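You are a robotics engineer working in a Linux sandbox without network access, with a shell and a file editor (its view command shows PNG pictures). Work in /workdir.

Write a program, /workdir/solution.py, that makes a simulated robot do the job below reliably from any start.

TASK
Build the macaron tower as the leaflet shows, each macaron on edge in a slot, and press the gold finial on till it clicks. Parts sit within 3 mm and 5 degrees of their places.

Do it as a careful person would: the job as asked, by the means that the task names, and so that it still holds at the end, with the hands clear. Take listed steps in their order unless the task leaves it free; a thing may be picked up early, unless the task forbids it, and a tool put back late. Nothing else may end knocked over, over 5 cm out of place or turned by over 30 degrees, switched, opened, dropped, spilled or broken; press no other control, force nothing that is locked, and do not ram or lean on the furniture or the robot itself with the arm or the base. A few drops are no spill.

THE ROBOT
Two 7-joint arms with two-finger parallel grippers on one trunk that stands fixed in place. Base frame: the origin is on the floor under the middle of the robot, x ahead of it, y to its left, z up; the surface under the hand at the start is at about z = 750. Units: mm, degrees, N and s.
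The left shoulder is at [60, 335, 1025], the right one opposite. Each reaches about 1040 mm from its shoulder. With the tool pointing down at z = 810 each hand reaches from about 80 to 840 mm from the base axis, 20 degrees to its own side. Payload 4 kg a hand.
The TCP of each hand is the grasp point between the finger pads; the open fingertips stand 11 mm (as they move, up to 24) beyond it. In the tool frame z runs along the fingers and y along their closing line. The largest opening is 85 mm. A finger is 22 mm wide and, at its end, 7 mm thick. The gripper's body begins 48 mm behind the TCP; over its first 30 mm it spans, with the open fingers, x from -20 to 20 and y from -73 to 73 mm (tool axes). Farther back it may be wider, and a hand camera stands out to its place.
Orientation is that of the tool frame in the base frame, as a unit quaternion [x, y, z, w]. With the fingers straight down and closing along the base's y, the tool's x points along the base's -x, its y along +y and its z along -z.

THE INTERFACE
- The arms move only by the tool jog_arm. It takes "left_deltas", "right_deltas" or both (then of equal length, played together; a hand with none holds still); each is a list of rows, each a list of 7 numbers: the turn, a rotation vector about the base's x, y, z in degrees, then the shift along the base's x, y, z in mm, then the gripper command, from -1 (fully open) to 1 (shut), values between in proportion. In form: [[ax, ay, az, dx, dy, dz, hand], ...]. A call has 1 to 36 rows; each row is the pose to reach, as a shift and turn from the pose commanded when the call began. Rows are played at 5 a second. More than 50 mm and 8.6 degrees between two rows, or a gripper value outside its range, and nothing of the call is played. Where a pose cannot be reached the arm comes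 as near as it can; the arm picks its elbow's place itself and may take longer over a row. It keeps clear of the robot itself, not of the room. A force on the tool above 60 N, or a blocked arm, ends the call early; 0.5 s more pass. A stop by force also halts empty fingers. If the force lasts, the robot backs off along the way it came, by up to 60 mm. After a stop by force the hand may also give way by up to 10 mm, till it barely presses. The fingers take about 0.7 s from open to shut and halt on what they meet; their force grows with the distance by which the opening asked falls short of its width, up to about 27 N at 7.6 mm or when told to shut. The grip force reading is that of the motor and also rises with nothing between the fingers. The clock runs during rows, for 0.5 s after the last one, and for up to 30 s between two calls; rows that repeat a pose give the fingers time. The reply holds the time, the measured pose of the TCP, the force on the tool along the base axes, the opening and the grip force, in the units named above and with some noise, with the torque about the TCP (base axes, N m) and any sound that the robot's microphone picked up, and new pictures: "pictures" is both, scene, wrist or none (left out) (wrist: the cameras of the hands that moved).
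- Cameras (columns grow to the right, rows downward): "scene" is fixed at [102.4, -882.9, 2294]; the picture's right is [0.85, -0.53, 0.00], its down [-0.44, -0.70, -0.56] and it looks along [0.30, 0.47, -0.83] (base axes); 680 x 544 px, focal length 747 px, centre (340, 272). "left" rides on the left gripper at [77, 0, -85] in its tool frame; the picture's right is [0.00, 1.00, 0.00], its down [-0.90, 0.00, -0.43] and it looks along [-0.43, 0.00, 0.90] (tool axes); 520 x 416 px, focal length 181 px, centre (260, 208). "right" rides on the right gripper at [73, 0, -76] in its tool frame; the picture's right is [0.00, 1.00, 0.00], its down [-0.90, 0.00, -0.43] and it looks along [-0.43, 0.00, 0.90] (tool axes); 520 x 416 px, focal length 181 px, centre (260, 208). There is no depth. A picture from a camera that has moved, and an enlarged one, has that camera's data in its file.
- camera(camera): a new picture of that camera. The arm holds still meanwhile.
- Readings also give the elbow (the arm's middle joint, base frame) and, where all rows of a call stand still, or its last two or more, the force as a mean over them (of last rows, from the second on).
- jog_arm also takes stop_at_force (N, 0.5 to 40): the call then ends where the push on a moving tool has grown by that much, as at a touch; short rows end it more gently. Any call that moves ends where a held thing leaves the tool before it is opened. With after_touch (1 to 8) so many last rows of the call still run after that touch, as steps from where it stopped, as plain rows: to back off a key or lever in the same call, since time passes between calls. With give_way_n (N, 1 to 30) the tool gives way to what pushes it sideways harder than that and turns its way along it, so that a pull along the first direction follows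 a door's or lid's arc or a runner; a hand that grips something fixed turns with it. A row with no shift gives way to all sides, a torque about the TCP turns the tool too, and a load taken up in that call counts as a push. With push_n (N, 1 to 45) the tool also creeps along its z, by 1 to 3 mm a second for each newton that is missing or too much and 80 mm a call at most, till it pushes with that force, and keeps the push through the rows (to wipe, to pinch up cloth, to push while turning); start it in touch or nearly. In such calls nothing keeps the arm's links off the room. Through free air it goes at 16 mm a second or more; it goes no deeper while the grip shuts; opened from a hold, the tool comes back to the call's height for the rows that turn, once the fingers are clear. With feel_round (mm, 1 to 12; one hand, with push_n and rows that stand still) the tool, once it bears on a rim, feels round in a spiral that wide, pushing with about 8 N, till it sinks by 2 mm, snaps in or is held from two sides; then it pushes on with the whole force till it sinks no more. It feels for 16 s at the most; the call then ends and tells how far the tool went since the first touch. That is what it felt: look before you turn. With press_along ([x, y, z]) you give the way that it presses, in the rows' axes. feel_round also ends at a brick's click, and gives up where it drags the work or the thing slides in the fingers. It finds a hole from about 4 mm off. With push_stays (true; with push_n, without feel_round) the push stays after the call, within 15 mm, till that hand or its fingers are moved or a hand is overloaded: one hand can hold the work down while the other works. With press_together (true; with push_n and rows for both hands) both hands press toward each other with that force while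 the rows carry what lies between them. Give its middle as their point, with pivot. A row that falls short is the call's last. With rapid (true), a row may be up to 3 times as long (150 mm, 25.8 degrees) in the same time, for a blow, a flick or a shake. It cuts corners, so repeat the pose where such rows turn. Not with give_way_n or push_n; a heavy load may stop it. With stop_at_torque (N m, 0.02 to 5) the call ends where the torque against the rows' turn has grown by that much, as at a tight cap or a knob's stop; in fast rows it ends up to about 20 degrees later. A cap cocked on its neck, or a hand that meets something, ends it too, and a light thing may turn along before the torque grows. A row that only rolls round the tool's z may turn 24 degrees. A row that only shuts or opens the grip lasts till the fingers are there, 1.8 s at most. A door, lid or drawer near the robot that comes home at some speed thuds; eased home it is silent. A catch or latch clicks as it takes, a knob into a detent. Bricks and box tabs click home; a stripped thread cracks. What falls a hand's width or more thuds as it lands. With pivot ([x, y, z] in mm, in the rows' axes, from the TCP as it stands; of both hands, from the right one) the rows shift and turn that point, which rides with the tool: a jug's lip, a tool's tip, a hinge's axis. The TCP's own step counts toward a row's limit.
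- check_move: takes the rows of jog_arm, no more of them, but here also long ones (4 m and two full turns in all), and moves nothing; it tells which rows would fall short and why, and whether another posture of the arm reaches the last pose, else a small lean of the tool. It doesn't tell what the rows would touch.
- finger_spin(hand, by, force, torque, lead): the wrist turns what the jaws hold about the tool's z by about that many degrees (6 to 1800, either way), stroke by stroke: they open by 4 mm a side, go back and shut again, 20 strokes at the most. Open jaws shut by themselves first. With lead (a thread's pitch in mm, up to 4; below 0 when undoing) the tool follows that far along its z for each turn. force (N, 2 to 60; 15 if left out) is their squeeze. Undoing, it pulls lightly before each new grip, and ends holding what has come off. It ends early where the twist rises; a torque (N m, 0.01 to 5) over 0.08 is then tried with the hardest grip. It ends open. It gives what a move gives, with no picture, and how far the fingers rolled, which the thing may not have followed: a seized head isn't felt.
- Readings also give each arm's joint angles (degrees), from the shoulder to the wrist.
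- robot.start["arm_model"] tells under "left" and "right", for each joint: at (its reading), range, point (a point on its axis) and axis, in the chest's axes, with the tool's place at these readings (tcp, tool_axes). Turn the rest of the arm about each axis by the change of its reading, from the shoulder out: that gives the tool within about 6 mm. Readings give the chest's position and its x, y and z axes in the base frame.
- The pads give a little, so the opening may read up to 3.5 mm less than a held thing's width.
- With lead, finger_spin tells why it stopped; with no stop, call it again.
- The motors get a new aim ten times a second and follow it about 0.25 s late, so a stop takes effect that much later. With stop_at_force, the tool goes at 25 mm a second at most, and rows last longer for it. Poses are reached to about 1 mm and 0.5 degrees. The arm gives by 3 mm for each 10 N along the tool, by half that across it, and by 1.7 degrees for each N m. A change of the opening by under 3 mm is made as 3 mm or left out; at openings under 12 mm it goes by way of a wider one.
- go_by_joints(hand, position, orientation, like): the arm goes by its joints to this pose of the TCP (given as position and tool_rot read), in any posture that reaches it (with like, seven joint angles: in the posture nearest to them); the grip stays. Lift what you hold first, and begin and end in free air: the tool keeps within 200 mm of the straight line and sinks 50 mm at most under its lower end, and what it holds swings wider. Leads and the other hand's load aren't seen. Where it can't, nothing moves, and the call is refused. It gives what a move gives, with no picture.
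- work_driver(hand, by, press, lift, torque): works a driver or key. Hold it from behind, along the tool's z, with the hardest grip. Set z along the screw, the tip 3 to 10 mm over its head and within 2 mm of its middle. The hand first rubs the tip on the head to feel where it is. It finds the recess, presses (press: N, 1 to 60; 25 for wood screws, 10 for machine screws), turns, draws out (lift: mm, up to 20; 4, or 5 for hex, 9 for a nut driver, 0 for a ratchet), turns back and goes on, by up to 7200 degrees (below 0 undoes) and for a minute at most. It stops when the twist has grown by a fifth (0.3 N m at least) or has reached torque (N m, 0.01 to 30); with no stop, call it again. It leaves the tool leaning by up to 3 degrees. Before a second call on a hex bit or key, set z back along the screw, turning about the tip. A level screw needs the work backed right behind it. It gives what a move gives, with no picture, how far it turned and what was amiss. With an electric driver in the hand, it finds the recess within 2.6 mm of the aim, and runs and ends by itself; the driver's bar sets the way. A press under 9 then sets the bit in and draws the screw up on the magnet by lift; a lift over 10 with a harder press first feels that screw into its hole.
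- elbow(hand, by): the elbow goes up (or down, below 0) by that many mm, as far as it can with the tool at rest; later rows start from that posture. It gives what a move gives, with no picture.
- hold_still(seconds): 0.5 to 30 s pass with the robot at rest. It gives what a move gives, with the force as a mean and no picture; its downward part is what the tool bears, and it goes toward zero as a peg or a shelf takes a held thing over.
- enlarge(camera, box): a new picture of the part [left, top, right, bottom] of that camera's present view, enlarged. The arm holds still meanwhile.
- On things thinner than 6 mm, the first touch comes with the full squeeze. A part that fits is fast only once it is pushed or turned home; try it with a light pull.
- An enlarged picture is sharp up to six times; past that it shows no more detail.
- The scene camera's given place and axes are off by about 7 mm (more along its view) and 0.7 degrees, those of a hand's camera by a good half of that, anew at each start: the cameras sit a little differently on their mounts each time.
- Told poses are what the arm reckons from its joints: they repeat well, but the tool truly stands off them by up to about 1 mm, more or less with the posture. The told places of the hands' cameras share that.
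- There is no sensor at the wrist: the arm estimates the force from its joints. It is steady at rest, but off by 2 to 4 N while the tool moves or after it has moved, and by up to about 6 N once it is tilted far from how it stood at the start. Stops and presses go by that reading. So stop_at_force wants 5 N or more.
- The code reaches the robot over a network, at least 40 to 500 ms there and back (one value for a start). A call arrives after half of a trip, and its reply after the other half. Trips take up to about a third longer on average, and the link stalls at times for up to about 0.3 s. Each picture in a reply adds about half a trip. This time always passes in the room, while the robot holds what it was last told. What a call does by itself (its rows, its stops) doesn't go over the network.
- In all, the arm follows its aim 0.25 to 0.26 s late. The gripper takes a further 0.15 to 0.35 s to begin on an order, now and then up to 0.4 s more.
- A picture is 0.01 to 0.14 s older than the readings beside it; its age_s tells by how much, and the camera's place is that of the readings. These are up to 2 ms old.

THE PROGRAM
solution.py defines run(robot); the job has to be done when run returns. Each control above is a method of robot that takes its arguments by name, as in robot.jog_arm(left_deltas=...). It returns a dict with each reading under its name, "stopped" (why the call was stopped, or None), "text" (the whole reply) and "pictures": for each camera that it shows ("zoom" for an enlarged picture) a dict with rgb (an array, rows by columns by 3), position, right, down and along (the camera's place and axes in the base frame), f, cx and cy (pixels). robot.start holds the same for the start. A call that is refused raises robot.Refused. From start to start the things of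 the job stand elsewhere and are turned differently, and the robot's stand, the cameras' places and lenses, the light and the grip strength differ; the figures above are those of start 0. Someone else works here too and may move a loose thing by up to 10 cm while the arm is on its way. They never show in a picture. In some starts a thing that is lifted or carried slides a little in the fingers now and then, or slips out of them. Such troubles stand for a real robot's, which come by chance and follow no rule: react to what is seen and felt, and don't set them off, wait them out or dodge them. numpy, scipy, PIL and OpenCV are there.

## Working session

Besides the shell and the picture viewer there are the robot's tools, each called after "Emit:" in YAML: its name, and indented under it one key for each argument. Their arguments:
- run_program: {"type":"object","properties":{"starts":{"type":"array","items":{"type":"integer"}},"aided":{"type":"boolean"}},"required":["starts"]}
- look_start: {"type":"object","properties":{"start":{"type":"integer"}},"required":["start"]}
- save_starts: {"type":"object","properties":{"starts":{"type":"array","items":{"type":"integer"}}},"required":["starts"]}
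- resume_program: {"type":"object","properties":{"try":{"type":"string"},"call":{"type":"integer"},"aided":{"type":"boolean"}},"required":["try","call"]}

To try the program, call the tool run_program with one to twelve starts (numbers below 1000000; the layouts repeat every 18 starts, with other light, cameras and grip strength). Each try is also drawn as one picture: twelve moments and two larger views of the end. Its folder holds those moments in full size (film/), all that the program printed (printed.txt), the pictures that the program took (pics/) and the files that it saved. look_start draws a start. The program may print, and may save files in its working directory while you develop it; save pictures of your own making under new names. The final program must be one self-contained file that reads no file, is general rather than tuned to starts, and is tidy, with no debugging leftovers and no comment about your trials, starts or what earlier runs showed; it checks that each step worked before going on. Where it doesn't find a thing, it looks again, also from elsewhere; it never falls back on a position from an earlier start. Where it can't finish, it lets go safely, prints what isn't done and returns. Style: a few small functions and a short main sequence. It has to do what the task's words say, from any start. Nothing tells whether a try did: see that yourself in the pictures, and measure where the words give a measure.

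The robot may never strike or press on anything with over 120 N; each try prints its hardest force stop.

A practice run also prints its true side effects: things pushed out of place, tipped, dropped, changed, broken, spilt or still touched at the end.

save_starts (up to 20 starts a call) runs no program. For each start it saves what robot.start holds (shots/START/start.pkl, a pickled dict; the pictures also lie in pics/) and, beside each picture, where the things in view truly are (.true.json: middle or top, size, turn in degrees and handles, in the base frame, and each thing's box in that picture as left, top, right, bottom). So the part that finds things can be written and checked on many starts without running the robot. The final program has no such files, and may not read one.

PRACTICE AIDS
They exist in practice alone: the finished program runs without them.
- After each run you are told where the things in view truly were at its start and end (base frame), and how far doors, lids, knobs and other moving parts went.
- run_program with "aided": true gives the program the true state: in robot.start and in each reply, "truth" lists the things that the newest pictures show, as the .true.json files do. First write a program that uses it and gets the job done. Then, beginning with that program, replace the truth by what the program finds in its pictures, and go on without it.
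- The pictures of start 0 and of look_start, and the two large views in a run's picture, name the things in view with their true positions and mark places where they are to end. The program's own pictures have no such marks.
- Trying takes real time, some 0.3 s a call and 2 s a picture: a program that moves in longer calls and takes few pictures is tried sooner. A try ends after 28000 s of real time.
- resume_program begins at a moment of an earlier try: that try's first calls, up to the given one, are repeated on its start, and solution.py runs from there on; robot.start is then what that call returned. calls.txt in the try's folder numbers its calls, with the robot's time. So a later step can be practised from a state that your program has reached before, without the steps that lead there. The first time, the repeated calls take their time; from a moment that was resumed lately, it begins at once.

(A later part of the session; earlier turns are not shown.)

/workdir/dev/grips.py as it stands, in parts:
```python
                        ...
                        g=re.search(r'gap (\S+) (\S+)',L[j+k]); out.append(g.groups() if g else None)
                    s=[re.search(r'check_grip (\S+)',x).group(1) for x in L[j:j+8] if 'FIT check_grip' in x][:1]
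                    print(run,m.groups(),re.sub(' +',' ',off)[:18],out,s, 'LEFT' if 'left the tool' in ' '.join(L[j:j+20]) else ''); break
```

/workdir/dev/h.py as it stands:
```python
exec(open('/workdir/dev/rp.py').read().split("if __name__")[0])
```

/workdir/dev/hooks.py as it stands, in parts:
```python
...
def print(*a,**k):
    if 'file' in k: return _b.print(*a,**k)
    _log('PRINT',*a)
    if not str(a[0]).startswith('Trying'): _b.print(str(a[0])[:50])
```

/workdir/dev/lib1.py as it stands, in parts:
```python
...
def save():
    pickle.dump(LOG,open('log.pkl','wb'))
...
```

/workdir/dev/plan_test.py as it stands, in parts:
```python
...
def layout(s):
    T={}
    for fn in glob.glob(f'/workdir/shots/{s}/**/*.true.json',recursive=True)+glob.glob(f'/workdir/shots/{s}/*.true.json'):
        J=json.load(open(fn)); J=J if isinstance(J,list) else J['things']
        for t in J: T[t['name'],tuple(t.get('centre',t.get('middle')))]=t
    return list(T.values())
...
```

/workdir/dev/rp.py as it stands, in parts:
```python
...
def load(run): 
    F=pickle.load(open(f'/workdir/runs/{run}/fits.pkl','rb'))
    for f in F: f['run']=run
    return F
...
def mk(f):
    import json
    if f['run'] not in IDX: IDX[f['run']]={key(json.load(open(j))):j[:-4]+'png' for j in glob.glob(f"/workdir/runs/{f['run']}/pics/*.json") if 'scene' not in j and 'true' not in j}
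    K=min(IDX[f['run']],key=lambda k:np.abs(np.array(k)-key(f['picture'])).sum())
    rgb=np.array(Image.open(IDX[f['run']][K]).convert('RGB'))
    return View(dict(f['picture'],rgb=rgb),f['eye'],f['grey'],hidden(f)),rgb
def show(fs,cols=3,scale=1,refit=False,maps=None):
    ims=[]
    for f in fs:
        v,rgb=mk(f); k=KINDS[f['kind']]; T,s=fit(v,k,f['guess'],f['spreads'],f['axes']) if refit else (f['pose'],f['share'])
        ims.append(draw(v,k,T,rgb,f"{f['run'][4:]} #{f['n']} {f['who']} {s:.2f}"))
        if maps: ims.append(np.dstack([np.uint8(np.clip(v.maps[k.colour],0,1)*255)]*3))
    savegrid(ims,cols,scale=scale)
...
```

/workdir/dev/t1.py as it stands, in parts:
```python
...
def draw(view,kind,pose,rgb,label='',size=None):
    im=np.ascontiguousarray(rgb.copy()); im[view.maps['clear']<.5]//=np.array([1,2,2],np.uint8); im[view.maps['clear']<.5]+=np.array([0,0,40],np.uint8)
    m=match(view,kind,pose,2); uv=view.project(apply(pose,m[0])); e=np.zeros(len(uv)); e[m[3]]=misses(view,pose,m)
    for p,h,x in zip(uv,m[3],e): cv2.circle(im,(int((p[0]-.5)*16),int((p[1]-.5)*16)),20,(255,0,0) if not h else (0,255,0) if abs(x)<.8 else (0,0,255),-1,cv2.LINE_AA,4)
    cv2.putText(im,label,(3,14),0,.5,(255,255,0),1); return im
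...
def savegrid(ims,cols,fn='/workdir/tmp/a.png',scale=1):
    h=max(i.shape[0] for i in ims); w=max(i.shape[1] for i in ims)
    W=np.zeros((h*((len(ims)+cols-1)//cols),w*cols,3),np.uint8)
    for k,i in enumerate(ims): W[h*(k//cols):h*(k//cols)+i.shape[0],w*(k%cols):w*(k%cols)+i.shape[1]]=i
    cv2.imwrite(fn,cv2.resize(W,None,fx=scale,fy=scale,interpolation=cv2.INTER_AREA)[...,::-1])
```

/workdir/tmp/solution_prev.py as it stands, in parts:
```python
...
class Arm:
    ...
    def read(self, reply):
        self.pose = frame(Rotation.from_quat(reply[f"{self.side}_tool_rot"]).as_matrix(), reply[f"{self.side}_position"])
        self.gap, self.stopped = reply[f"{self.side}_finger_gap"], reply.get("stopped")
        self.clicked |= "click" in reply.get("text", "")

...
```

View /workdir/runs/022_start4/film.png

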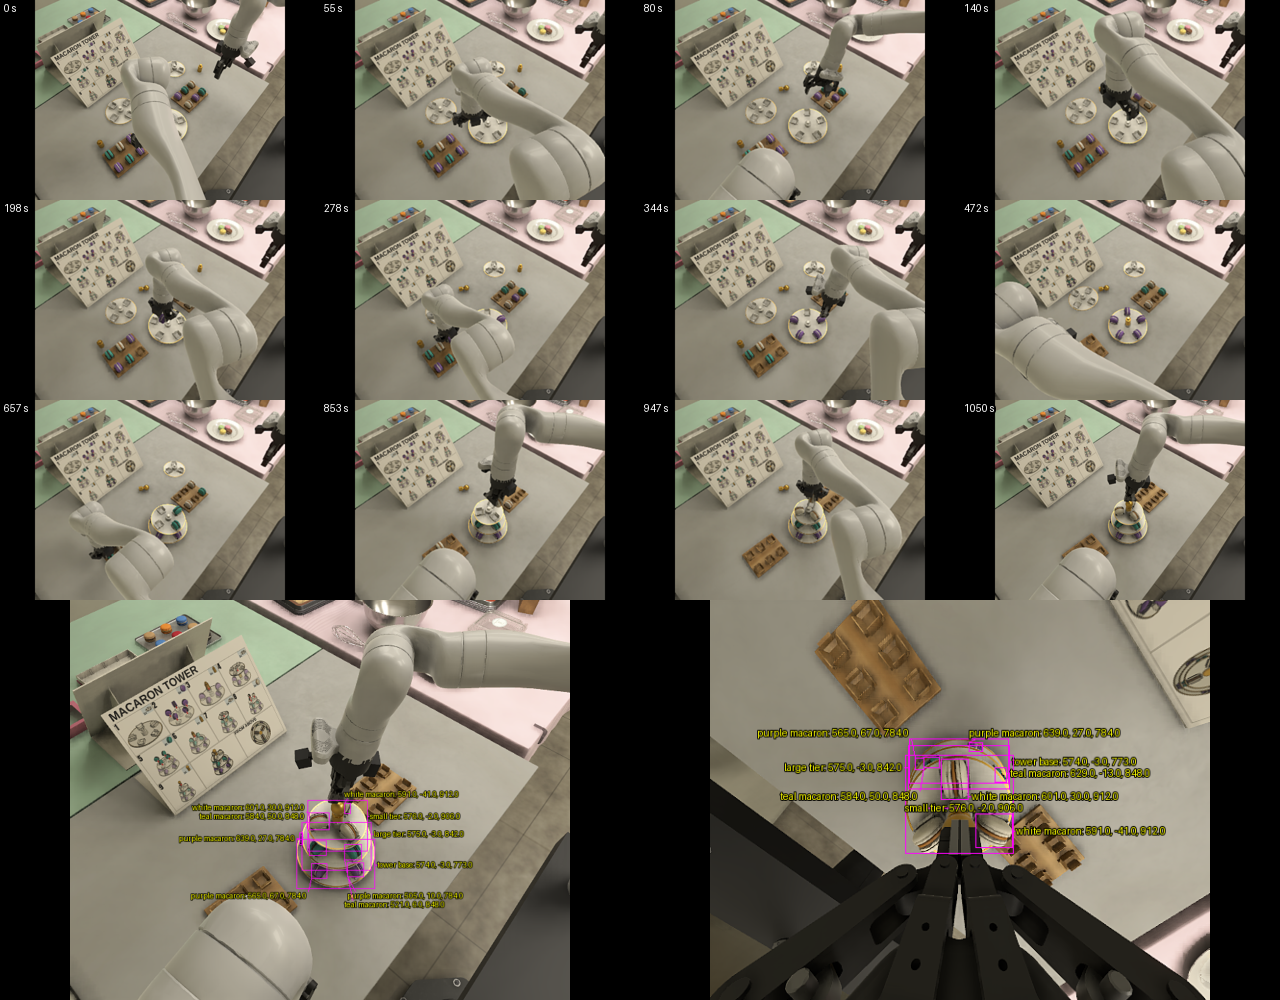

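```bash
cd /workdir && cat > solution.py <<'E'
def run(robot):
    def p(r):
        print(r['t'],r['right_position'],r['right_wrist_force'],r['stopped'],r.get('heard')); return r
    for i in range(14):
        p(robot.jog_arm(right_deltas=[[0,0,0,0,0,-1.0,1]]*2))
    p(robot.jog_arm(right_deltas=[[0,0,0,0,0,20,1],[0,0,0,0,0,40,1]]))
E
```

```text
(no output)
```

Emit:
resume_program:
  try: "015_start4"
  call: 696
  aided: true

```text
start 4: the program ran to its end; ended at 1052 s after 15 calls; force stops 0; side effects: none; picture: runs/023_start4/film.png
truly, at the start (base frame, mm): tower base middle [574.0, -3.0, 773.0], turned -100.0 degrees; tower column middle [739.0, 282.0, 776.0], turned -176.0 degrees; large tier middle [815.0, 93.0, 768.0], turned -79.0 degrees; tower column middle [676.0, -419.0, 776.0], turned 96.0 degrees; small tier middle [798.0, -327.0, 768.0], turned -75.0 degrees; purple macaron middle [594.0, 298.0, 780.0], turned -7.0 degrees; purple macaron middle [566.0, -221.0, 780.0], turned -2.0 degrees; purple macaron middle [653.0, 174.0, 780.0], turned -7.0 degrees; purple macaron middle [642.0, -165.0, 780.0], turned -2.0 degrees; purple macaron middle [580.0, 183.0, 780.0], turned -7.0 degrees; teal macaron middle [640.0, -223.0, 780.0], turned -2.0 degrees; teal macaron middle [587.0, 241.0, 780.0], turned -7.0 degrees; teal macaron middle [668.0, 289.0, 780.0], turned -7.0 degrees; teal macaron middle [564.0, -278.0, 780.0], turned -2.0 degrees; white macaron middle [568.0, -163.0, 780.0], turned -2.0 degrees; white macaron middle [660.0, 231.0, 780.0], turned -7.0 degrees
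truly, at the end (base frame, mm): tower base middle [574.0, -3.0, 773.0], turned -100.0 degrees; large tier middle [575.0, -3.0, 842.0], turned -10.0 degrees; small tier middle [576.0, -2.0, 906.0], turned 21.0 degrees; purple macaron middle [639.0, 27.0, 784.0], turned 26.0 degrees; purple macaron middle [505.0, 10.0, 784.0], turned -9.0 degrees; purple macaron middle [565.0, 67.0, 784.0], turned -82.0 degrees; teal macaron middle [521.0, 6.0, 848.0], turned -9.0 degrees; teal macaron middle [585.0, 50.0, 848.0], turned -100.0 degrees; teal macaron middle [630.0, -13.0, 848.0], turned -10.0 degrees; white macaron middle [602.0, 30.0, 912.0], turned 51.0 degrees; white macaron middle [591.0, -41.0, 912.0], turned -69.0 degrees; white macaron middle [537.0, 5.0, 912.0], turned -9.0 degrees; tower finial middle [576.0, -2.0, 941.0], turned -93.0 degrees; macaron rack middle [603.0, -222.0, 763.0], turned -92.0 degrees; macaron rack middle [624.0, 236.0, 763.0], turned -97.0 degrees
1034.4 [579.9, 2.8, 994.7] [-1.3, -1.0, 15.7] None snap
1035.7 [580.0, 2.8, 994.7] [-1.4, -1.0, 17.8] None None
1036.9 [580.2, 2.8, 994.7] [-1.6, -0.9, 19.0] None None
1038.1 [580.4, 3.3, 994.7] [-1.8, -1.6, 19.7] None None
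1039.3 [580.5, 3.2, 994.7] [-1.7, -1.4, 19.8] None None
1040.5 [580.6, 2.9, 994.7] [-1.6, -1.3, 21.6] None None
1041.7 [580.8, 3.5, 994.7] [-1.6, -1.7, 23.3] None None
1043.0 [580.7, 3.3, 994.7] [-1.7, -1.6, 22.9] None None
1044.2 [580.8, 3.5, 994.7] [-1.7, -1.6, 24.9] None None
1045.4 [581.4, 3.3, 994.8] [-1.6, -1.7, 26.0] None None
1046.7 [581.8, 3.7, 994.8] [-1.9, -1.7, 27.3] None None
1047.9 [581.2, 3.7, 994.8] [-1.9, -1.7, 28.4] None None
1049.1 [582.0, 4.3, 994.6] [-2.0, -1.4, 29.5] None None
1050.3 [581.8, 4.6, 994.6] [-2.1, -1.7, 30.7] None None
1051.5 [579.3, 2.2, 1008.7] [0.3, -1.1, -1.0] None None
```

```bash
cd /workdir && cp tmp/solution_prev.py solution.py; cat dev/plan_test.py dev/t1.py dev/ed.py | cut -c1-220; nproc
```

```text
import glob,pickle,sys,json
import numpy as np
for f in sorted(glob.glob('/workdir/src/[a-z]_*.py')): exec(compile(open(f).read(),f,'exec'))
np.set_printoptions(suppress=True,precision=1,linewidth=200)
class Rb: Refused=KeyError
def layout(s):
    T={}
    for fn in glob.glob(f'/workdir/shots/{s}/**/*.true.json',recursive=True)+glob.glob(f'/workdir/shots/{s}/*.true.json'):
        J=json.load(open(fn)); J=J if isinstance(J,list) else J['things']
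        for t in J: T[t['name'],tuple(t.get('centre',t.get('middle')))]=t
    return list(T.values())
def lean(T): return round(np.degrees(np.arccos(min(1,-T[2,2]))))
if __name__=='__main__':
  for s in range(18):
    r=Rb(); r.start=pickle.load(open(f'/workdir/shots/{s}/start.pkl','rb')); job=Job(r); L=layout(s)
    b=[t for t in L if 'base' in t['name']][0]
    base=min(resting(BASE,BASE.stances[0],np.array(b['centre']),b['yaw']-90)@look_alikes(BASE),key=lambda p:p[0,0]); job.tower=[Part(BASE,base)]
    seats=[]; out=[]
    for kind in LEAFLET[1:]:
        seats=seats or seats_for(job,kind); seat=seats.pop(); goal=job.top_plate().pose@seat
        if kind in (WHITE,FINIAL):
            job.loose=[Part(kind,resting(kind,(90,30) if kind is WHITE else kind.stances[0],np.array([450,0,0]),90))]
            p=min((plan_move(a,job.loose[0],goal@look_alikes(kind),job.relief()) for a in job.arms),key=lambda p:p.cost)
            if p.arm:
                p.arm.held=Part(kind,inverse(p.grasp)); p.arm.gap=p.width; i=plan_delivery(p.arm,goal@look_alikes(kind),job.relief()); T=goal@look_alikes(kind)[i]@p.grasp; p.arm.held=None
                out.append(f"{p.cost:.1f} l{lean(T)} d{finger_tip(p.width)-(inverse(p.grasp)@np.r_[0,0,kind.grip,1])[2]:.0f} h{job.relief().headroom(T,p.width):.0f}")
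            else: out.append('NONE')
        job.tower.append(Part(kind,goal))
    print(s,b['centre'][:2],' | '.join(out))
import sys,pickle,glob
import numpy as np, cv2
for f in sorted(glob.glob('/workdir/src/[a-c]_*.py')): exec(compile(open(f).read(),f,'exec'))
np.set_printoptions(suppress=True,precision=2,linewidth=200)
def draw(view,kind,pose,rgb,label='',size=None):
    im=np.ascontiguousarray(rgb.copy()); im[view.maps['clear']<.5]//=np.array([1,2,2],np.uint8); im[view.maps['clear']<.5]+=np.array([0,0,40],np.uint8)
    m=match(view,kind,pose,2); uv=view.project(apply(pose,m[0])); e=np.zeros(len(uv)); e[m[3]]=misses(view,pose,m)
    for p,h,x in zip(uv,m[3],e): cv2.circle(im,(int((p[0]-.5)*16),int((p[1]-.5)*16)),20,(255,0,0) if not h else (0,255,0) if abs(x)<.8 else (0,0,255),-1,cv2.LINE_AA,4)
    cv2.putText(im,label,(3,14),0,.5,(255,255,0),1); return im
import os
if os.path.exists("/workdir/tmp/a.png"): os.remove("/workdir/tmp/a.png")
def savegrid(ims,cols,fn='/workdir/tmp/a.png',scale=1):
    h=max(i.shape[0] for i in ims); w=max(i.shape[1] for i in ims)
    W=np.zeros((h*((len(ims)+cols-1)//cols),w*cols,3),np.uint8)
    for k,i in enumerate(ims): W[h*(k//cols):h*(k//cols)+i.shape[0],w*(k%cols):w*(k%cols)+i.shape[1]]=i
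    cv2.imwrite(fn,cv2.resize(W,None,fx=scale,fy=scale,interpolation=cv2.INTER_AREA)[...,::-1])
def sub(fn,a,b):
    fn='/workdir/'+fn
    s=open(fn).read(); assert s.count(a)==1,(fn,s.count(a),a); open(fn,'w').write(s.replace(a,b,1))
def fun(fn,name,new):
    """replace a top-level def/class"""
    import re
    fn='/workdir/'+fn; s=open(fn).read()
    m=re.search(r'^(def|class) '+name+r'\b.*?(?=^\S|\Z)',s,re.S|re.M); assert m,name
    new=new.strip('\n'); open(fn,'w').write(s[:m.start()]+(new+'\n\n\n' if new else '')+s[m.end():])
2
```

```bash
cd /workdir && dev/lg 015_start2 275 460 | grep -v 'check_grip\|PLAN_DEL\|FIT pick' | cut -c1-210
```

```text
#284 LOWER short 0.1 off [ 0.1 -0.4 0.1 -0.1 -0.1 0.1]
#293 FIT check_tower 0.61 211 d [-1.9 1. -0.1 -0. -0. -8. ] base [689. 49.9 773.6] tilt 0.1 az -102 yaw 157.1 | err [-1. 0.9 0.6] tyaw -176.0 ttilt 0 dyaw -8.9
#301 LOWER short 0.1 off [ 0.1 0.5 0.1 -0.1 -0.1 -0.1]
#306 FIT put_on_tower 1.00 48 d [-0.1 -0. 0.3 -0.4 -0.3 0.3] column [688.9 49.8 811. ] tilt 0.5 az 138 | err [-1.1 0.8 0. ] tyaw -38.0 ttilt 0
#306 CHOOSE large tier left cost 0.37 seat 0 at [832. 389.9 771.4] lean 20 camz 0.34 head 18 width 30 depth 10.0
#315 LOWER short -0.3 off [ 0.1 0.1 -0.3 0.1 -0.2 -0.1]
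#324 FIT check_tower 0.59 176 d [-0.5 0.2 -0.2 -0. 0. 0.7] base [688.5 50.1 773.4] tilt 0.1 az -83 yaw 157.7 | err [-1.5 1.1 0.4] tyaw -176.0 ttilt 0 dyaw -8.3
#332 LOWER short 1.6 off [ 0.8 -0.3 1.6 0.1 -0.1 0.4]
#337 FIT put_on_tower 0.88 208 d [ 1. -0.4 -0.7 0. 0. 0.5] large tier [689.5 49.6 841.6] tilt 0.1 az -75 yaw 158.3 | err [-0.5 0.6 -1.4] tyaw -22.0 ttilt 0 dyaw 0.3
#337 CHOOSE teal left cost 1.06 seat 0 at [626. 318.9 780. ] lean 0 camz 0.00 head 4 width 26 depth 3.2
#346 LOWER short 0.4 off [0.7 0.2 0.4 0.3 0.2 0.1]
#354 FIT check_tower 0.92 208 d [ 0. -0.1 0.1 0. -0. 0.1] large tier [689.5 49.5 841.8] tilt 0.1 az -77 yaw 158.4 | err [-0.5 0.5 -1.2] tyaw -22.0 ttilt 0 dyaw 0.4
#362 LOWER short 0.1 off [-0.1 -0.5 0.1 -0.1 -0.1 -0. ]
#367 FIT put_on_tower 0.89 87 d [ 1.1 -1.2 0.2 0.6 -0.2 0. ] teal [639.4 68.6 847.6] tilt 89.3 az 68 | err [-0.6 0.6 -0.4] tyaw -22.0 ttilt 90
#367 CHOOSE teal right cost 1.10 seat 0 at [ 525.9 -239.1 780. ] lean 0 camz -0.00 head 55 width 40 depth 3.9
#376 LOWER short 0.4 off [ 0.4 -0.5 0.4 0.3 -0. -0.3]
#385 FIT check_tower 0.89 208 d [ 1.4 -1.1 0.1 0. -0. -0. ] large tier [690.9 48.4 841.9] tilt 0.1 az -80 yaw 158.4 | err [ 0.9 -0.6 -0.1] tyaw -22.0 ttilt 0 dyaw 0.4
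#393 LOWER short -0.5 off [ 0.3 -0. -0.5 0.3 -0. 0.1]
#398 FIT put_on_tower 0.89 88 d [ 1.1 1.9 0.4 -0.1 -0.3 -0.2] teal [671.8 -0.9 847.7] tilt 90.2 az 158 | err [ 0.8 0.1 -0.3] tyaw -112.0 ttilt 90
#398 CHOOSE teal left cost 1.22 seat 0 at [551.7 260.9 780. ] lean 0 camz 0.00 head 3 width 26 depth 3.2
#407 LOWER short -0.1 off [-0.3 0. -0.1 -0. -0.1 -0.2]
#416 FIT check_tower 0.81 207 d [-1.2 1.2 -0.1 -0. -0. -0.7] large tier [689.7 49.6 841.8] tilt 0.1 az -82 yaw 157.7 | err [-0.3 0.6 -0.2] tyaw -22.0 ttilt 0 dyaw -0.3
#424 LOWER short -0.4 off [ 0.2 -0.1 -0.4 -0.1 0.2 0. ]
#429 FIT put_on_tower 0.78 91 d [-2.2 0.4 0.2 0.4 -0.1 0.2] teal [738.4 29.1 847.5] tilt 90.5 az -112 | err [-0.6 1.1 -0.5] tyaw -22.0 ttilt 90
#429 CHOOSE teal right cost 1.47 seat 0 at [ 620. -230.2 780. ] lean 0 camz -0.00 head -33 width 26 depth 2.7
#438 LOWER short 0.4 off [ 0.5 0.1 0.4 -0.2 -0.2 0.5]
#447 FIT check_tower 0.71 198 d [ 1.3 -0.8 0.1 0. -0. -0.4] large tier [691.1 48.8 841.8] tilt 0.2 az -87 yaw 157.3 | err [ 1.1 -0.2 -0.2] tyaw -22.0 ttilt 0 dyaw -0.7
#455 LOWER short 0.3 off [-0.1 -0.3 0.3 -0. 0.1 -0.2]
#460 FIT put_on_tower 0.90 91 d [-0.3 -1.4 0.3 -0. -0.1 0.5] teal [712. 98.1 847.9] tilt 90.0 az -22 | err [ 1. 0.1 -0.1] tyaw 68.0 ttilt 90
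#460 CHOOSE column left cost 0.56 seat 0 at [ 402.7 -265. 776. ] lean 15 camz 0.26 head -116 width 26 depth 10.0
```

```bash
cd /workdir && cat > tmp/v.py <<'E'
exec(open('/workdir/dev/plan_test.py').read().split("if __name__")[0])
for s in range(18):
    L=layout(s); print(s,[(t['name'][:8],[int(x) for x in t['centre'][:2]],t['yaw']) for t in L if any(k in t['name'] for k in('base','tier','finial'))])
E
python3 tmp/v.py; grep -m3 'FIT check_tower' runs/015_start2/log.txt | cut -c1-220; grep CALIB runs/015_start2/log.txt | cut -c1-250
```

```text
0 [('tower ba', [640, -13], -80.0), ('large ti', [768, 252], -90.0), ('small ti', [753, -338], -76.0)]
1 [('tower ba', [510, -61], -98.0), ('large ti', [834, 288], 123.0), ('small ti', [745, -240], 100.0)]
2 [('tower ba', [690, 49], -176.0), ('large ti', [833, 389], 18.0), ('small ti', [854, -261], 154.0)]
3 [('tower ba', [625, -61], 93.0), ('large ti', [876, 292], -11.0), ('small ti', [684, -271], 75.0)]
4 [('tower ba', [574, -3], -100.0), ('large ti', [815, 93], -79.0), ('small ti', [798, -327], -75.0)]
5 [('tower ba', [649, 0], -86.0), ('large ti', [807, 357], 156.0), ('small ti', [774, -359], 1.0)]
6 [('tower ba', [654, 44], -91.0), ('large ti', [778, 384], 99.0), ('small ti', [740, -155], -94.0)]
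7 [('tower ba', [612, -49], -89.0), ('large ti', [801, 275], -24.0), ('small ti', [828, -391], -135.0)]
8 [('tower ba', [701, 37], 82.0), ('large ti', [586, 476], 12.0), ('small ti', [884, -275], 98.0)]
9 [('tower ba', [595, -15], 88.0), ('large ti', [865, 342], -82.0), ('small ti', [769, -319], 5.0)]
10 [('tower ba', [722, 45], -94.0), ('large ti', [834, 386], -86.0), ('small ti', [850, -330], -143.0)]
11 [('tower ba', [696, 36], -92.0), ('large ti', [857, 292], -89.0), ('small ti', [867, -319], 2.0)]
12 [('tower ba', [662, -8], 102.0), ('large ti', [858, 271], -84.0), ('small ti', [853, -297], -86.0)]
13 [('tower ba', [723, 44], -94.0), ('large ti', [769, 264], -73.0), ('small ti', [800, -151], 173.0)]
14 [('tower ba', [689, 98], -92.0), ('large ti', [795, 369], -93.0), ('small ti', [859, -227], 166.0)]
15 [('tower ba', [604, -4], -89.0), ('large ti', [779, 303], -4.0), ('small ti', [823, -389], -87.0)]
16 [('tower ba', [634, 98], -179.0), ('large ti', [796, 486], 113.0), ('small ti', [787, -286], -176.0)]
17 [('tower ba', [620, -69], -97.0), ('large ti', [747, 226], -92.0), ('small ti', [777, -396], -124.0)]
172s #140 FIT check_tower 0.85 208 d [-1.6  1.1  0.   0.   0.   0. ] base [689.2  49.9 773.6] tilt 0.1 az -106 yaw 165.8 | err [-0.8  0.9  0.6] tyaw -176.0 ttilt 0 dyaw -0.2
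209s #170 FIT check_tower 0.78 210 d [ 0.1 -0.1 -0.2  0.   0.  -0. ] base [689.3  49.9 773.5] tilt 0.1 az -96 yaw 165.8 | err [-0.7  0.9  0.5] tyaw -176.0 ttilt 0 dyaw -0.2
246s #200 FIT check_tower 0.73 208 d [-0.2  0.   0.1  0.   0.  -0.1] base [689.   49.9 773.5] tilt 0.1 az -91 yaw 165.7 | err [-1.   0.9  0.5] tyaw -176.0 ttilt 0 dyaw -0.3
57s #37 CALIBRATE [ 0.5 -0.7 -9.2  0.3 -0.1  0.3] base [689.   49.8 773.6] tilt 0.1 az -73 yaw 165.8 | err [-1.   0.8  0.6] tyaw -176.0 ttilt 0 dyaw -0.2 cpu 1.9
110s #75 CALIBRATE [-3.3  0.2 -2.6 -0.3 -0.3 -0.4] base [690.8  48.9 773.6] tilt 0.0 az -127 yaw 165.8 | err [ 0.8 -0.1  0.6] tyaw -176.0 ttilt 0 dyaw -0.2 cpu 1.8
```

Emit:
look_start:
  start: 3

```text
t: 0.0
left_position: [443.7, 121.6, 1085.3]
left_tool_rot: [-0.001, 1.0, 0.0, 0.0]
left_wrist_force: [0.0, 0.0, 0.0]
left_torque: [0.0, 0.0, 0.0]
left_finger_gap: 85.2
left_grip_force: 0.0
left_joint angles: [12.9, 18.7, -22.4, 78.1, 7.0, 84.5, 145.1]
left_elbow: [191.1, 306.0, 1424.0]
right_position: [474.1, -266.3, 1063.6]
right_tool_rot: [0.0, 1.0, -0.001, 0.001]
right_wrist_force: [0.0, 0.0, 0.0]
right_torque: [0.0, 0.0, 0.0]
right_finger_gap: 85.2
right_grip_force: 0.2
right_joint angles: [-36.1, 33.2, -77.1, 84.0, 32.3, 88.1, 140.3]
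right_elbow: [236.0, -471.0, 1379.9]
chest position: [0.0, 0.1, 1024.7]
chest axes: [[1.0, -0.0002, 0.0], [0.0002, 1.0, 0.0], [0.0, 0.0, 1.0]]
pictures: runs/024_start3/pics/000_scene.png, runs/024_start3/pics/000_right.png, runs/024_start3/pics/000_left.png
```

```bash
cd /workdir && ls runs/ | head -30; ls tmp/*.png dev/*.png 2>/dev/null | head -40; python3 -c "
from PIL import Image
a=Image.open('runs/024_start3/pics/000_scene.png'); print(a.size); a.resize((a.width*2,a.height*2),Image.LANCZOS).save('tmp/a.png')"
```

```text
002_start1
003_start11
004_start11
005_start11
006_start11
007_start0
007_start1
007_start13
007_start14
007_start16
007_start23
007_start3
007_start35
007_start4
007_start7
007_start8
007_start9
008_start4
008_start7
009_start0
010_start0
011_start1
011_start2
011_start3
011_start4
011_start5
011_start6
011_start7
011_start9
012_start0
tmp/a.png
tmp/b.png
tmp/c.png
tmp/scenes0.png
tmp/scenes1.png
(680, 544)
```

View /workdir/tmp/a.png

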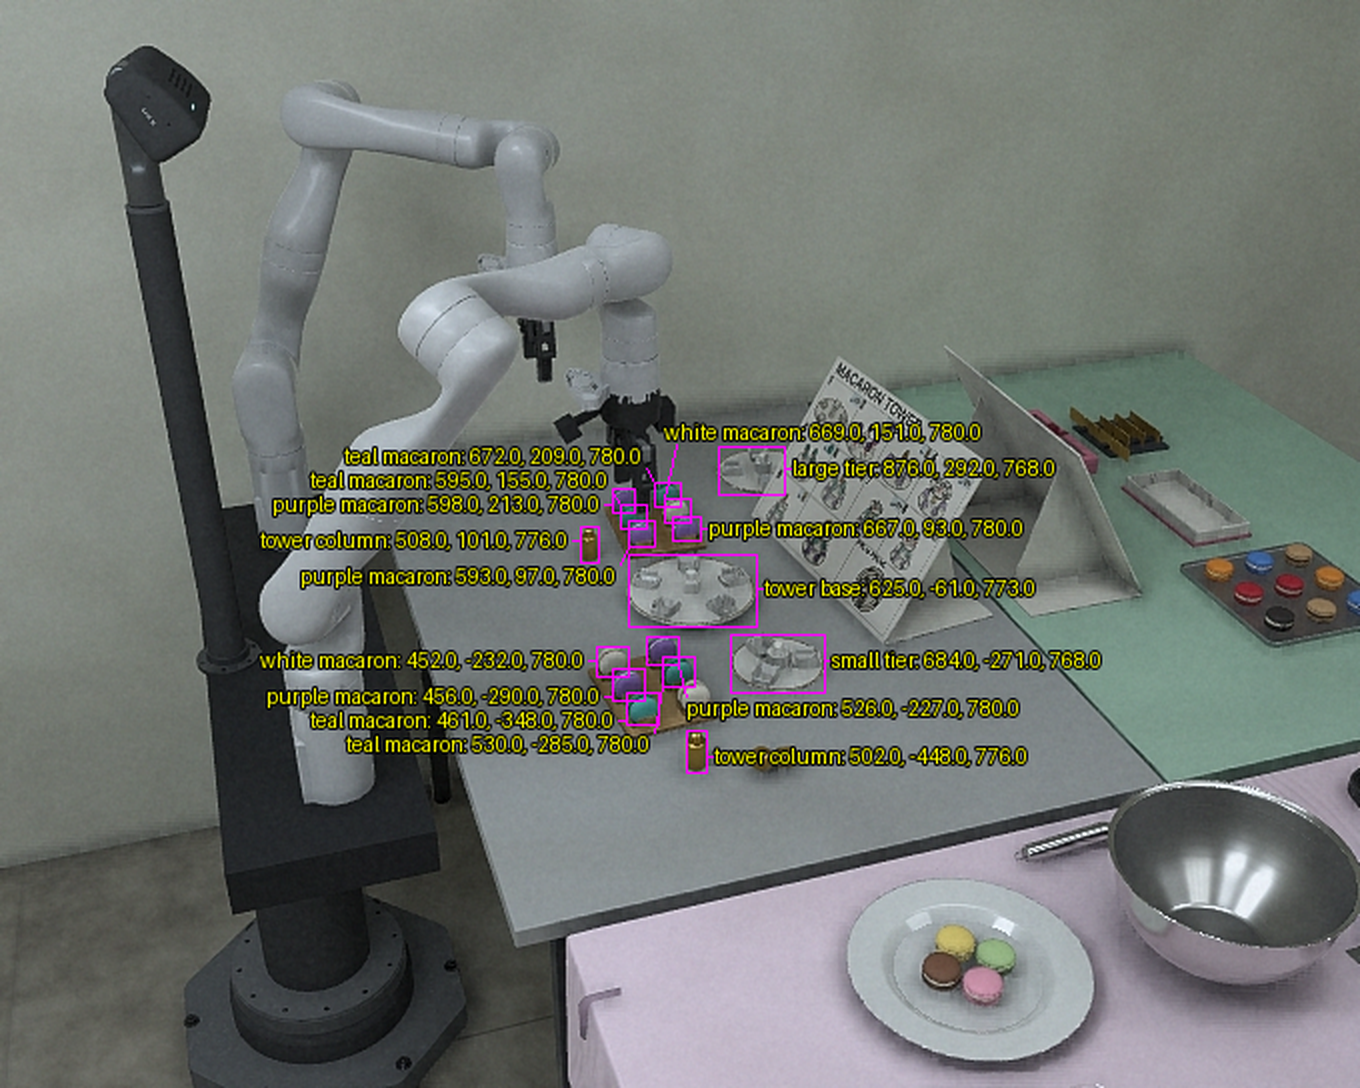

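```bash
cd /workdir && cat > tmp/v.py <<'E'
exec(open('/workdir/dev/h.py').read())
F=load('015_start2'); fs=[f for f in F if f['who']=='see' and f['kind']=='base'][5:7]+[f for f in F if f['n']==293 and f['who']!='wide']
ims=[mk(f)[1] for f in fs]; f=fs[-1]; v,rgb=mk(f); ims.append(draw(v,BASE,f['pose'],rgb))
savegrid(ims,2,scale=1.3)
E
python3 tmp/v.py; ls runs/003_start11/pics runs/004_start11/pics runs/002_start1/pics | grep png | head -40
```

```text
000_left.png
000_right.png
000_scene.png
000_left.png
000_right.png
000_scene.png
001_zoom.png
002_zoom.png
003_zoom.png
004_zoom.png
005_zoom.png
006_zoom.png
007_zoom.png
008_zoom.png
009_zoom.png
010_zoom.png
011_zoom.png
000_left.png
000_right.png
000_scene.png
004_right.png
005_zoom.png
007_right.png
010_right.png
011_zoom.png
013_right.png
015_right.png
```

View /workdir/tmp/a.png

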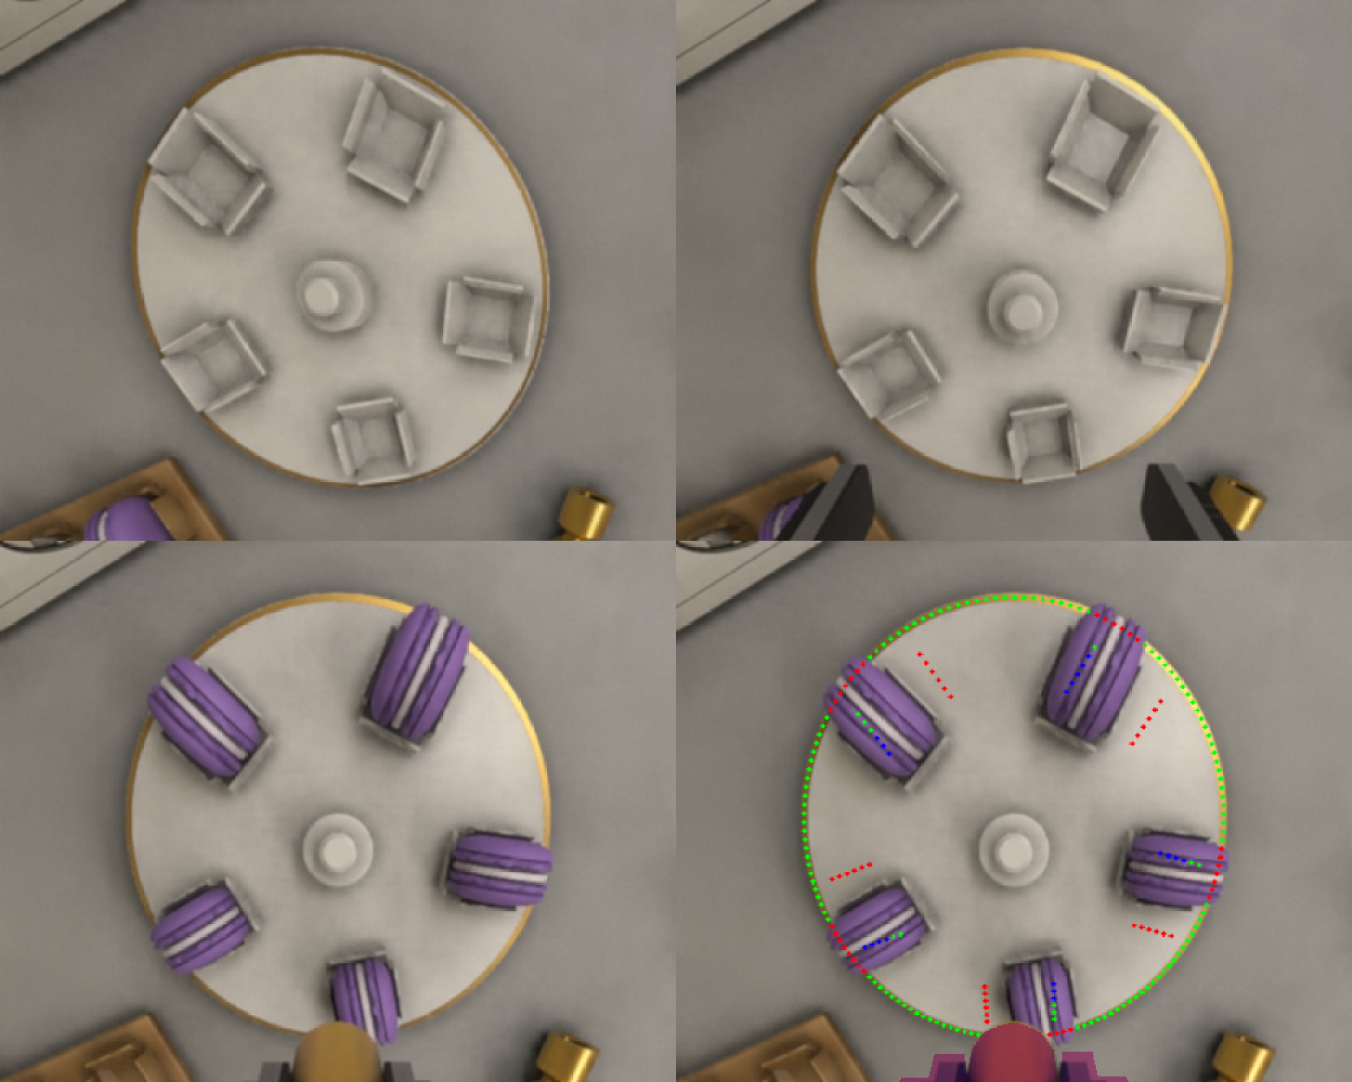

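```bash
cd /workdir && cat > tmp/v.py <<'E'
exec(open('/workdir/dev/h.py').read())
fs=[]
for run,idx in (('015_start14',(0,1,2,3)),('015_start2',(0,2,3,5)),('015_start4',(0,2,3,5))):
    F=[f for f in load(run) if f['who']=='check_grip' and f['kind']=='column']; fs+=[F[i] for i in idx]
show(fs,4,scale=.9)
E
python3 tmp/v.py; grep 'check_grip.*column' runs/015_start{14,2,4,8}/log.txt | sed -E 's/ +/ /g; s/runs.015_//; s/.log.txt:[0-9]+s//; s/FIT check_grip//' | awk 'NR<8||NR>26' | cut -c1-170
```

```text
start14 #284  0.90 61 d [-1. 0.5 0.7 -0.3 2.6 0.1] column [465.5 396.6 820.9] tilt 2.6 az 176 | err [-0.5 -0.4 -0.1] tyaw -176.0 ttilt 0
start14 #339  0.84 37 d [-1.4 -0.1 -0.2 -0.1 -5.4 -0. ] column [ 807.3 -107.7 820.8] tilt 5.5 az 6 | err [-1.7 -0.7 -0.2] tyaw 68.0 ttilt 0
start14 #346  1.00 33 d [ 0.1 -0.1 -0.3 -0.1 -7.4 -0.1] column [642.8 6.9 868.1] tilt 7.2 az 66 | err [-1.2 -1.1 0.1] tyaw 127.0 ttilt 5
start14 #350  1.00 34 d [-0.1 0. -0.3 0. -0.3 -0. ] column [688.2 98.4 839.5] tilt 0.5 az 104 | err [-0.8 -1.6 0.5] tyaw 127.0 ttilt 13
start14 #360  1.00 34 d [ 0.2 0. -0.3 -0. -0.4 -0. ] column [654. -9.1 860.6] tilt 0.2 az 92 | err [-1. -1.1 -0.4] tyaw 136.0 ttilt 12
start14 #364  0.97 34 d [ 0.3 0. -0.3 0. -0.1 0. ] column [688.1 99. 838.8] tilt 0.0 az -177 | err [-0.9 -1. -0.2] tyaw 137.0 ttilt 12
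start14 #374  0.97 33 d [ 0. 0. -0. -0. -0.2 -0. ] column [654.9 -10. 859.9] tilt 0.3 az 105 | err [-1.1 -1. -0.1] tyaw 136.0 ttilt 12
start2 #295  0.64 50 d [-0.7 -0.1 1.1 0.1 1. 0. ] column [638.8 73.9 895.6] tilt 1.0 az 173 | err [-1.2 1.9 -1.4] tyaw -30.0 ttilt 0
start2 #299  0.71 49 d [-0.8 0. 1.5 -0. 1. 0. ] column [688. 49.2 836.9] tilt 0.6 az 161 | err [-1. 1.2 -2.1] tyaw -38.0 ttilt 0
start2 #473  0.56 39 d [-0.6 -0. 0.9 0.1 -0.1 0. ] column [ 402.5 -263.3 819.8] tilt 0.3 az -122 | err [ 0.5 0.7 -1.2] tyaw -7.0 ttilt 0
start2 #480  0.63 41 d [-1.1 0.1 0.4 -0.1 0.2 -0. ] column [625. 91.7 946.9] tilt 0.3 az 90 | err [-1. 1.7 -0.1] tyaw 73.0 ttilt 0
start2 #484  0.73 41 d [-1.2 0.1 0.4 -0.1 0.1 -0. ] column [688.7 50.8 902.4] tilt 0.4 az 172 | err [-0.3 1.8 -0.6] tyaw 74.0 ttilt 0
start4 #280  0.83 52 d [-0.7 -0.2 1.4 -0.4 1.4 0. ] column [ 675.7 -418.4 820.4] tilt 1.5 az 153 | err [-1.3 -0.4 -0.6] tyaw 96.0 ttilt 0
start4 #287  0.49 55 d [-0.8 -0.2 1.9 -0.4 2.2 -0. ] column [535.7 -30.3 898.4] tilt 2.4 az -164 | err [-1.3 -1.3 -1.6] tyaw 141.0 ttilt 0
start4 #291  0.73 59 d [-1.1 -0.2 1.1 0.1 1.5 -0. ] column [572.9 -3.5 838.2] tilt 1.6 az -146 | err [-2.1 -1.5 -2.8] tyaw 141.0 ttilt 2
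start4 #517  0.77 52 d [-1.1 0.2 1.3 0.4 1.3 0. ] column [739.1 281.1 819.7] tilt 1.4 az -167 | err [ 0.1 -0.9 -1.3] tyaw -176.0 ttilt 0
start4 #524  0.75 51 d [-1. 0.1 1.1 0.1 1.4 0. ] column [533. 38.5 956.7] tilt 1.3 az 144 | err [ 0. -0.5 -1.3] tyaw 141.0 ttilt 0
start4 #528  0.88 50 d [-1.1 0.1 1. 0.1 1.3 0. ] column [575. -3.8 901.2] tilt 1.4 az 141 | err [ 0. 0.2 -1.8] tyaw 147.0 ttilt 0
start8 #274  0.54 39 d [-0.5 -0.1 0.8 -0.3 -0.4 -0.1] column [ 591. -206.2 821. ] tilt 0.5 az 122 | err [-0. -2.2 -1. ] tyaw -42.0 ttilt 0
start8 #281  0.69 39 d [-0.7 -0.1 0.1 -0.1 -0.1 -0. ] column [633.8 -6.3 885.6] tilt 0.1 az 86 | err [-1.2 -2.3 0.6] tyaw -90.0 ttilt 0
start8 #285  0.68 41 d [-0.5 -0.1 0.6 -0.1 0.4 -0. ] column [699.9 35.2 838.1] tilt 0.5 az -133 | err [-1.1 -1.8 -0.9] tyaw -90.0 ttilt 0
start8 #461  0.93 54 d [-0.6 -0. 0.1 -0.1 1.2 0. ] column [410.5 263.5 822.1] tilt 1.2 az 173 | err [0.5 0.5 0.1] tyaw -81.0 ttilt 0
start8 #467  0.81 63 d [-0.9 0.4 0.4 -0. 1.9 0. ] column [698.7 50. 971.5] tilt 2.0 az -80 | err [ 0.7 -0. -0.5] tyaw 15.0 ttilt 0
start8 #471  0.89 62 d [-0.5 0.4 0.3 -0.2 1.3 0.1] column [701.7 36. 901.7] tilt 1.2 az -109 | err [ 0.7 1. -0.3] tyaw 14.0 ttilt 0
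```

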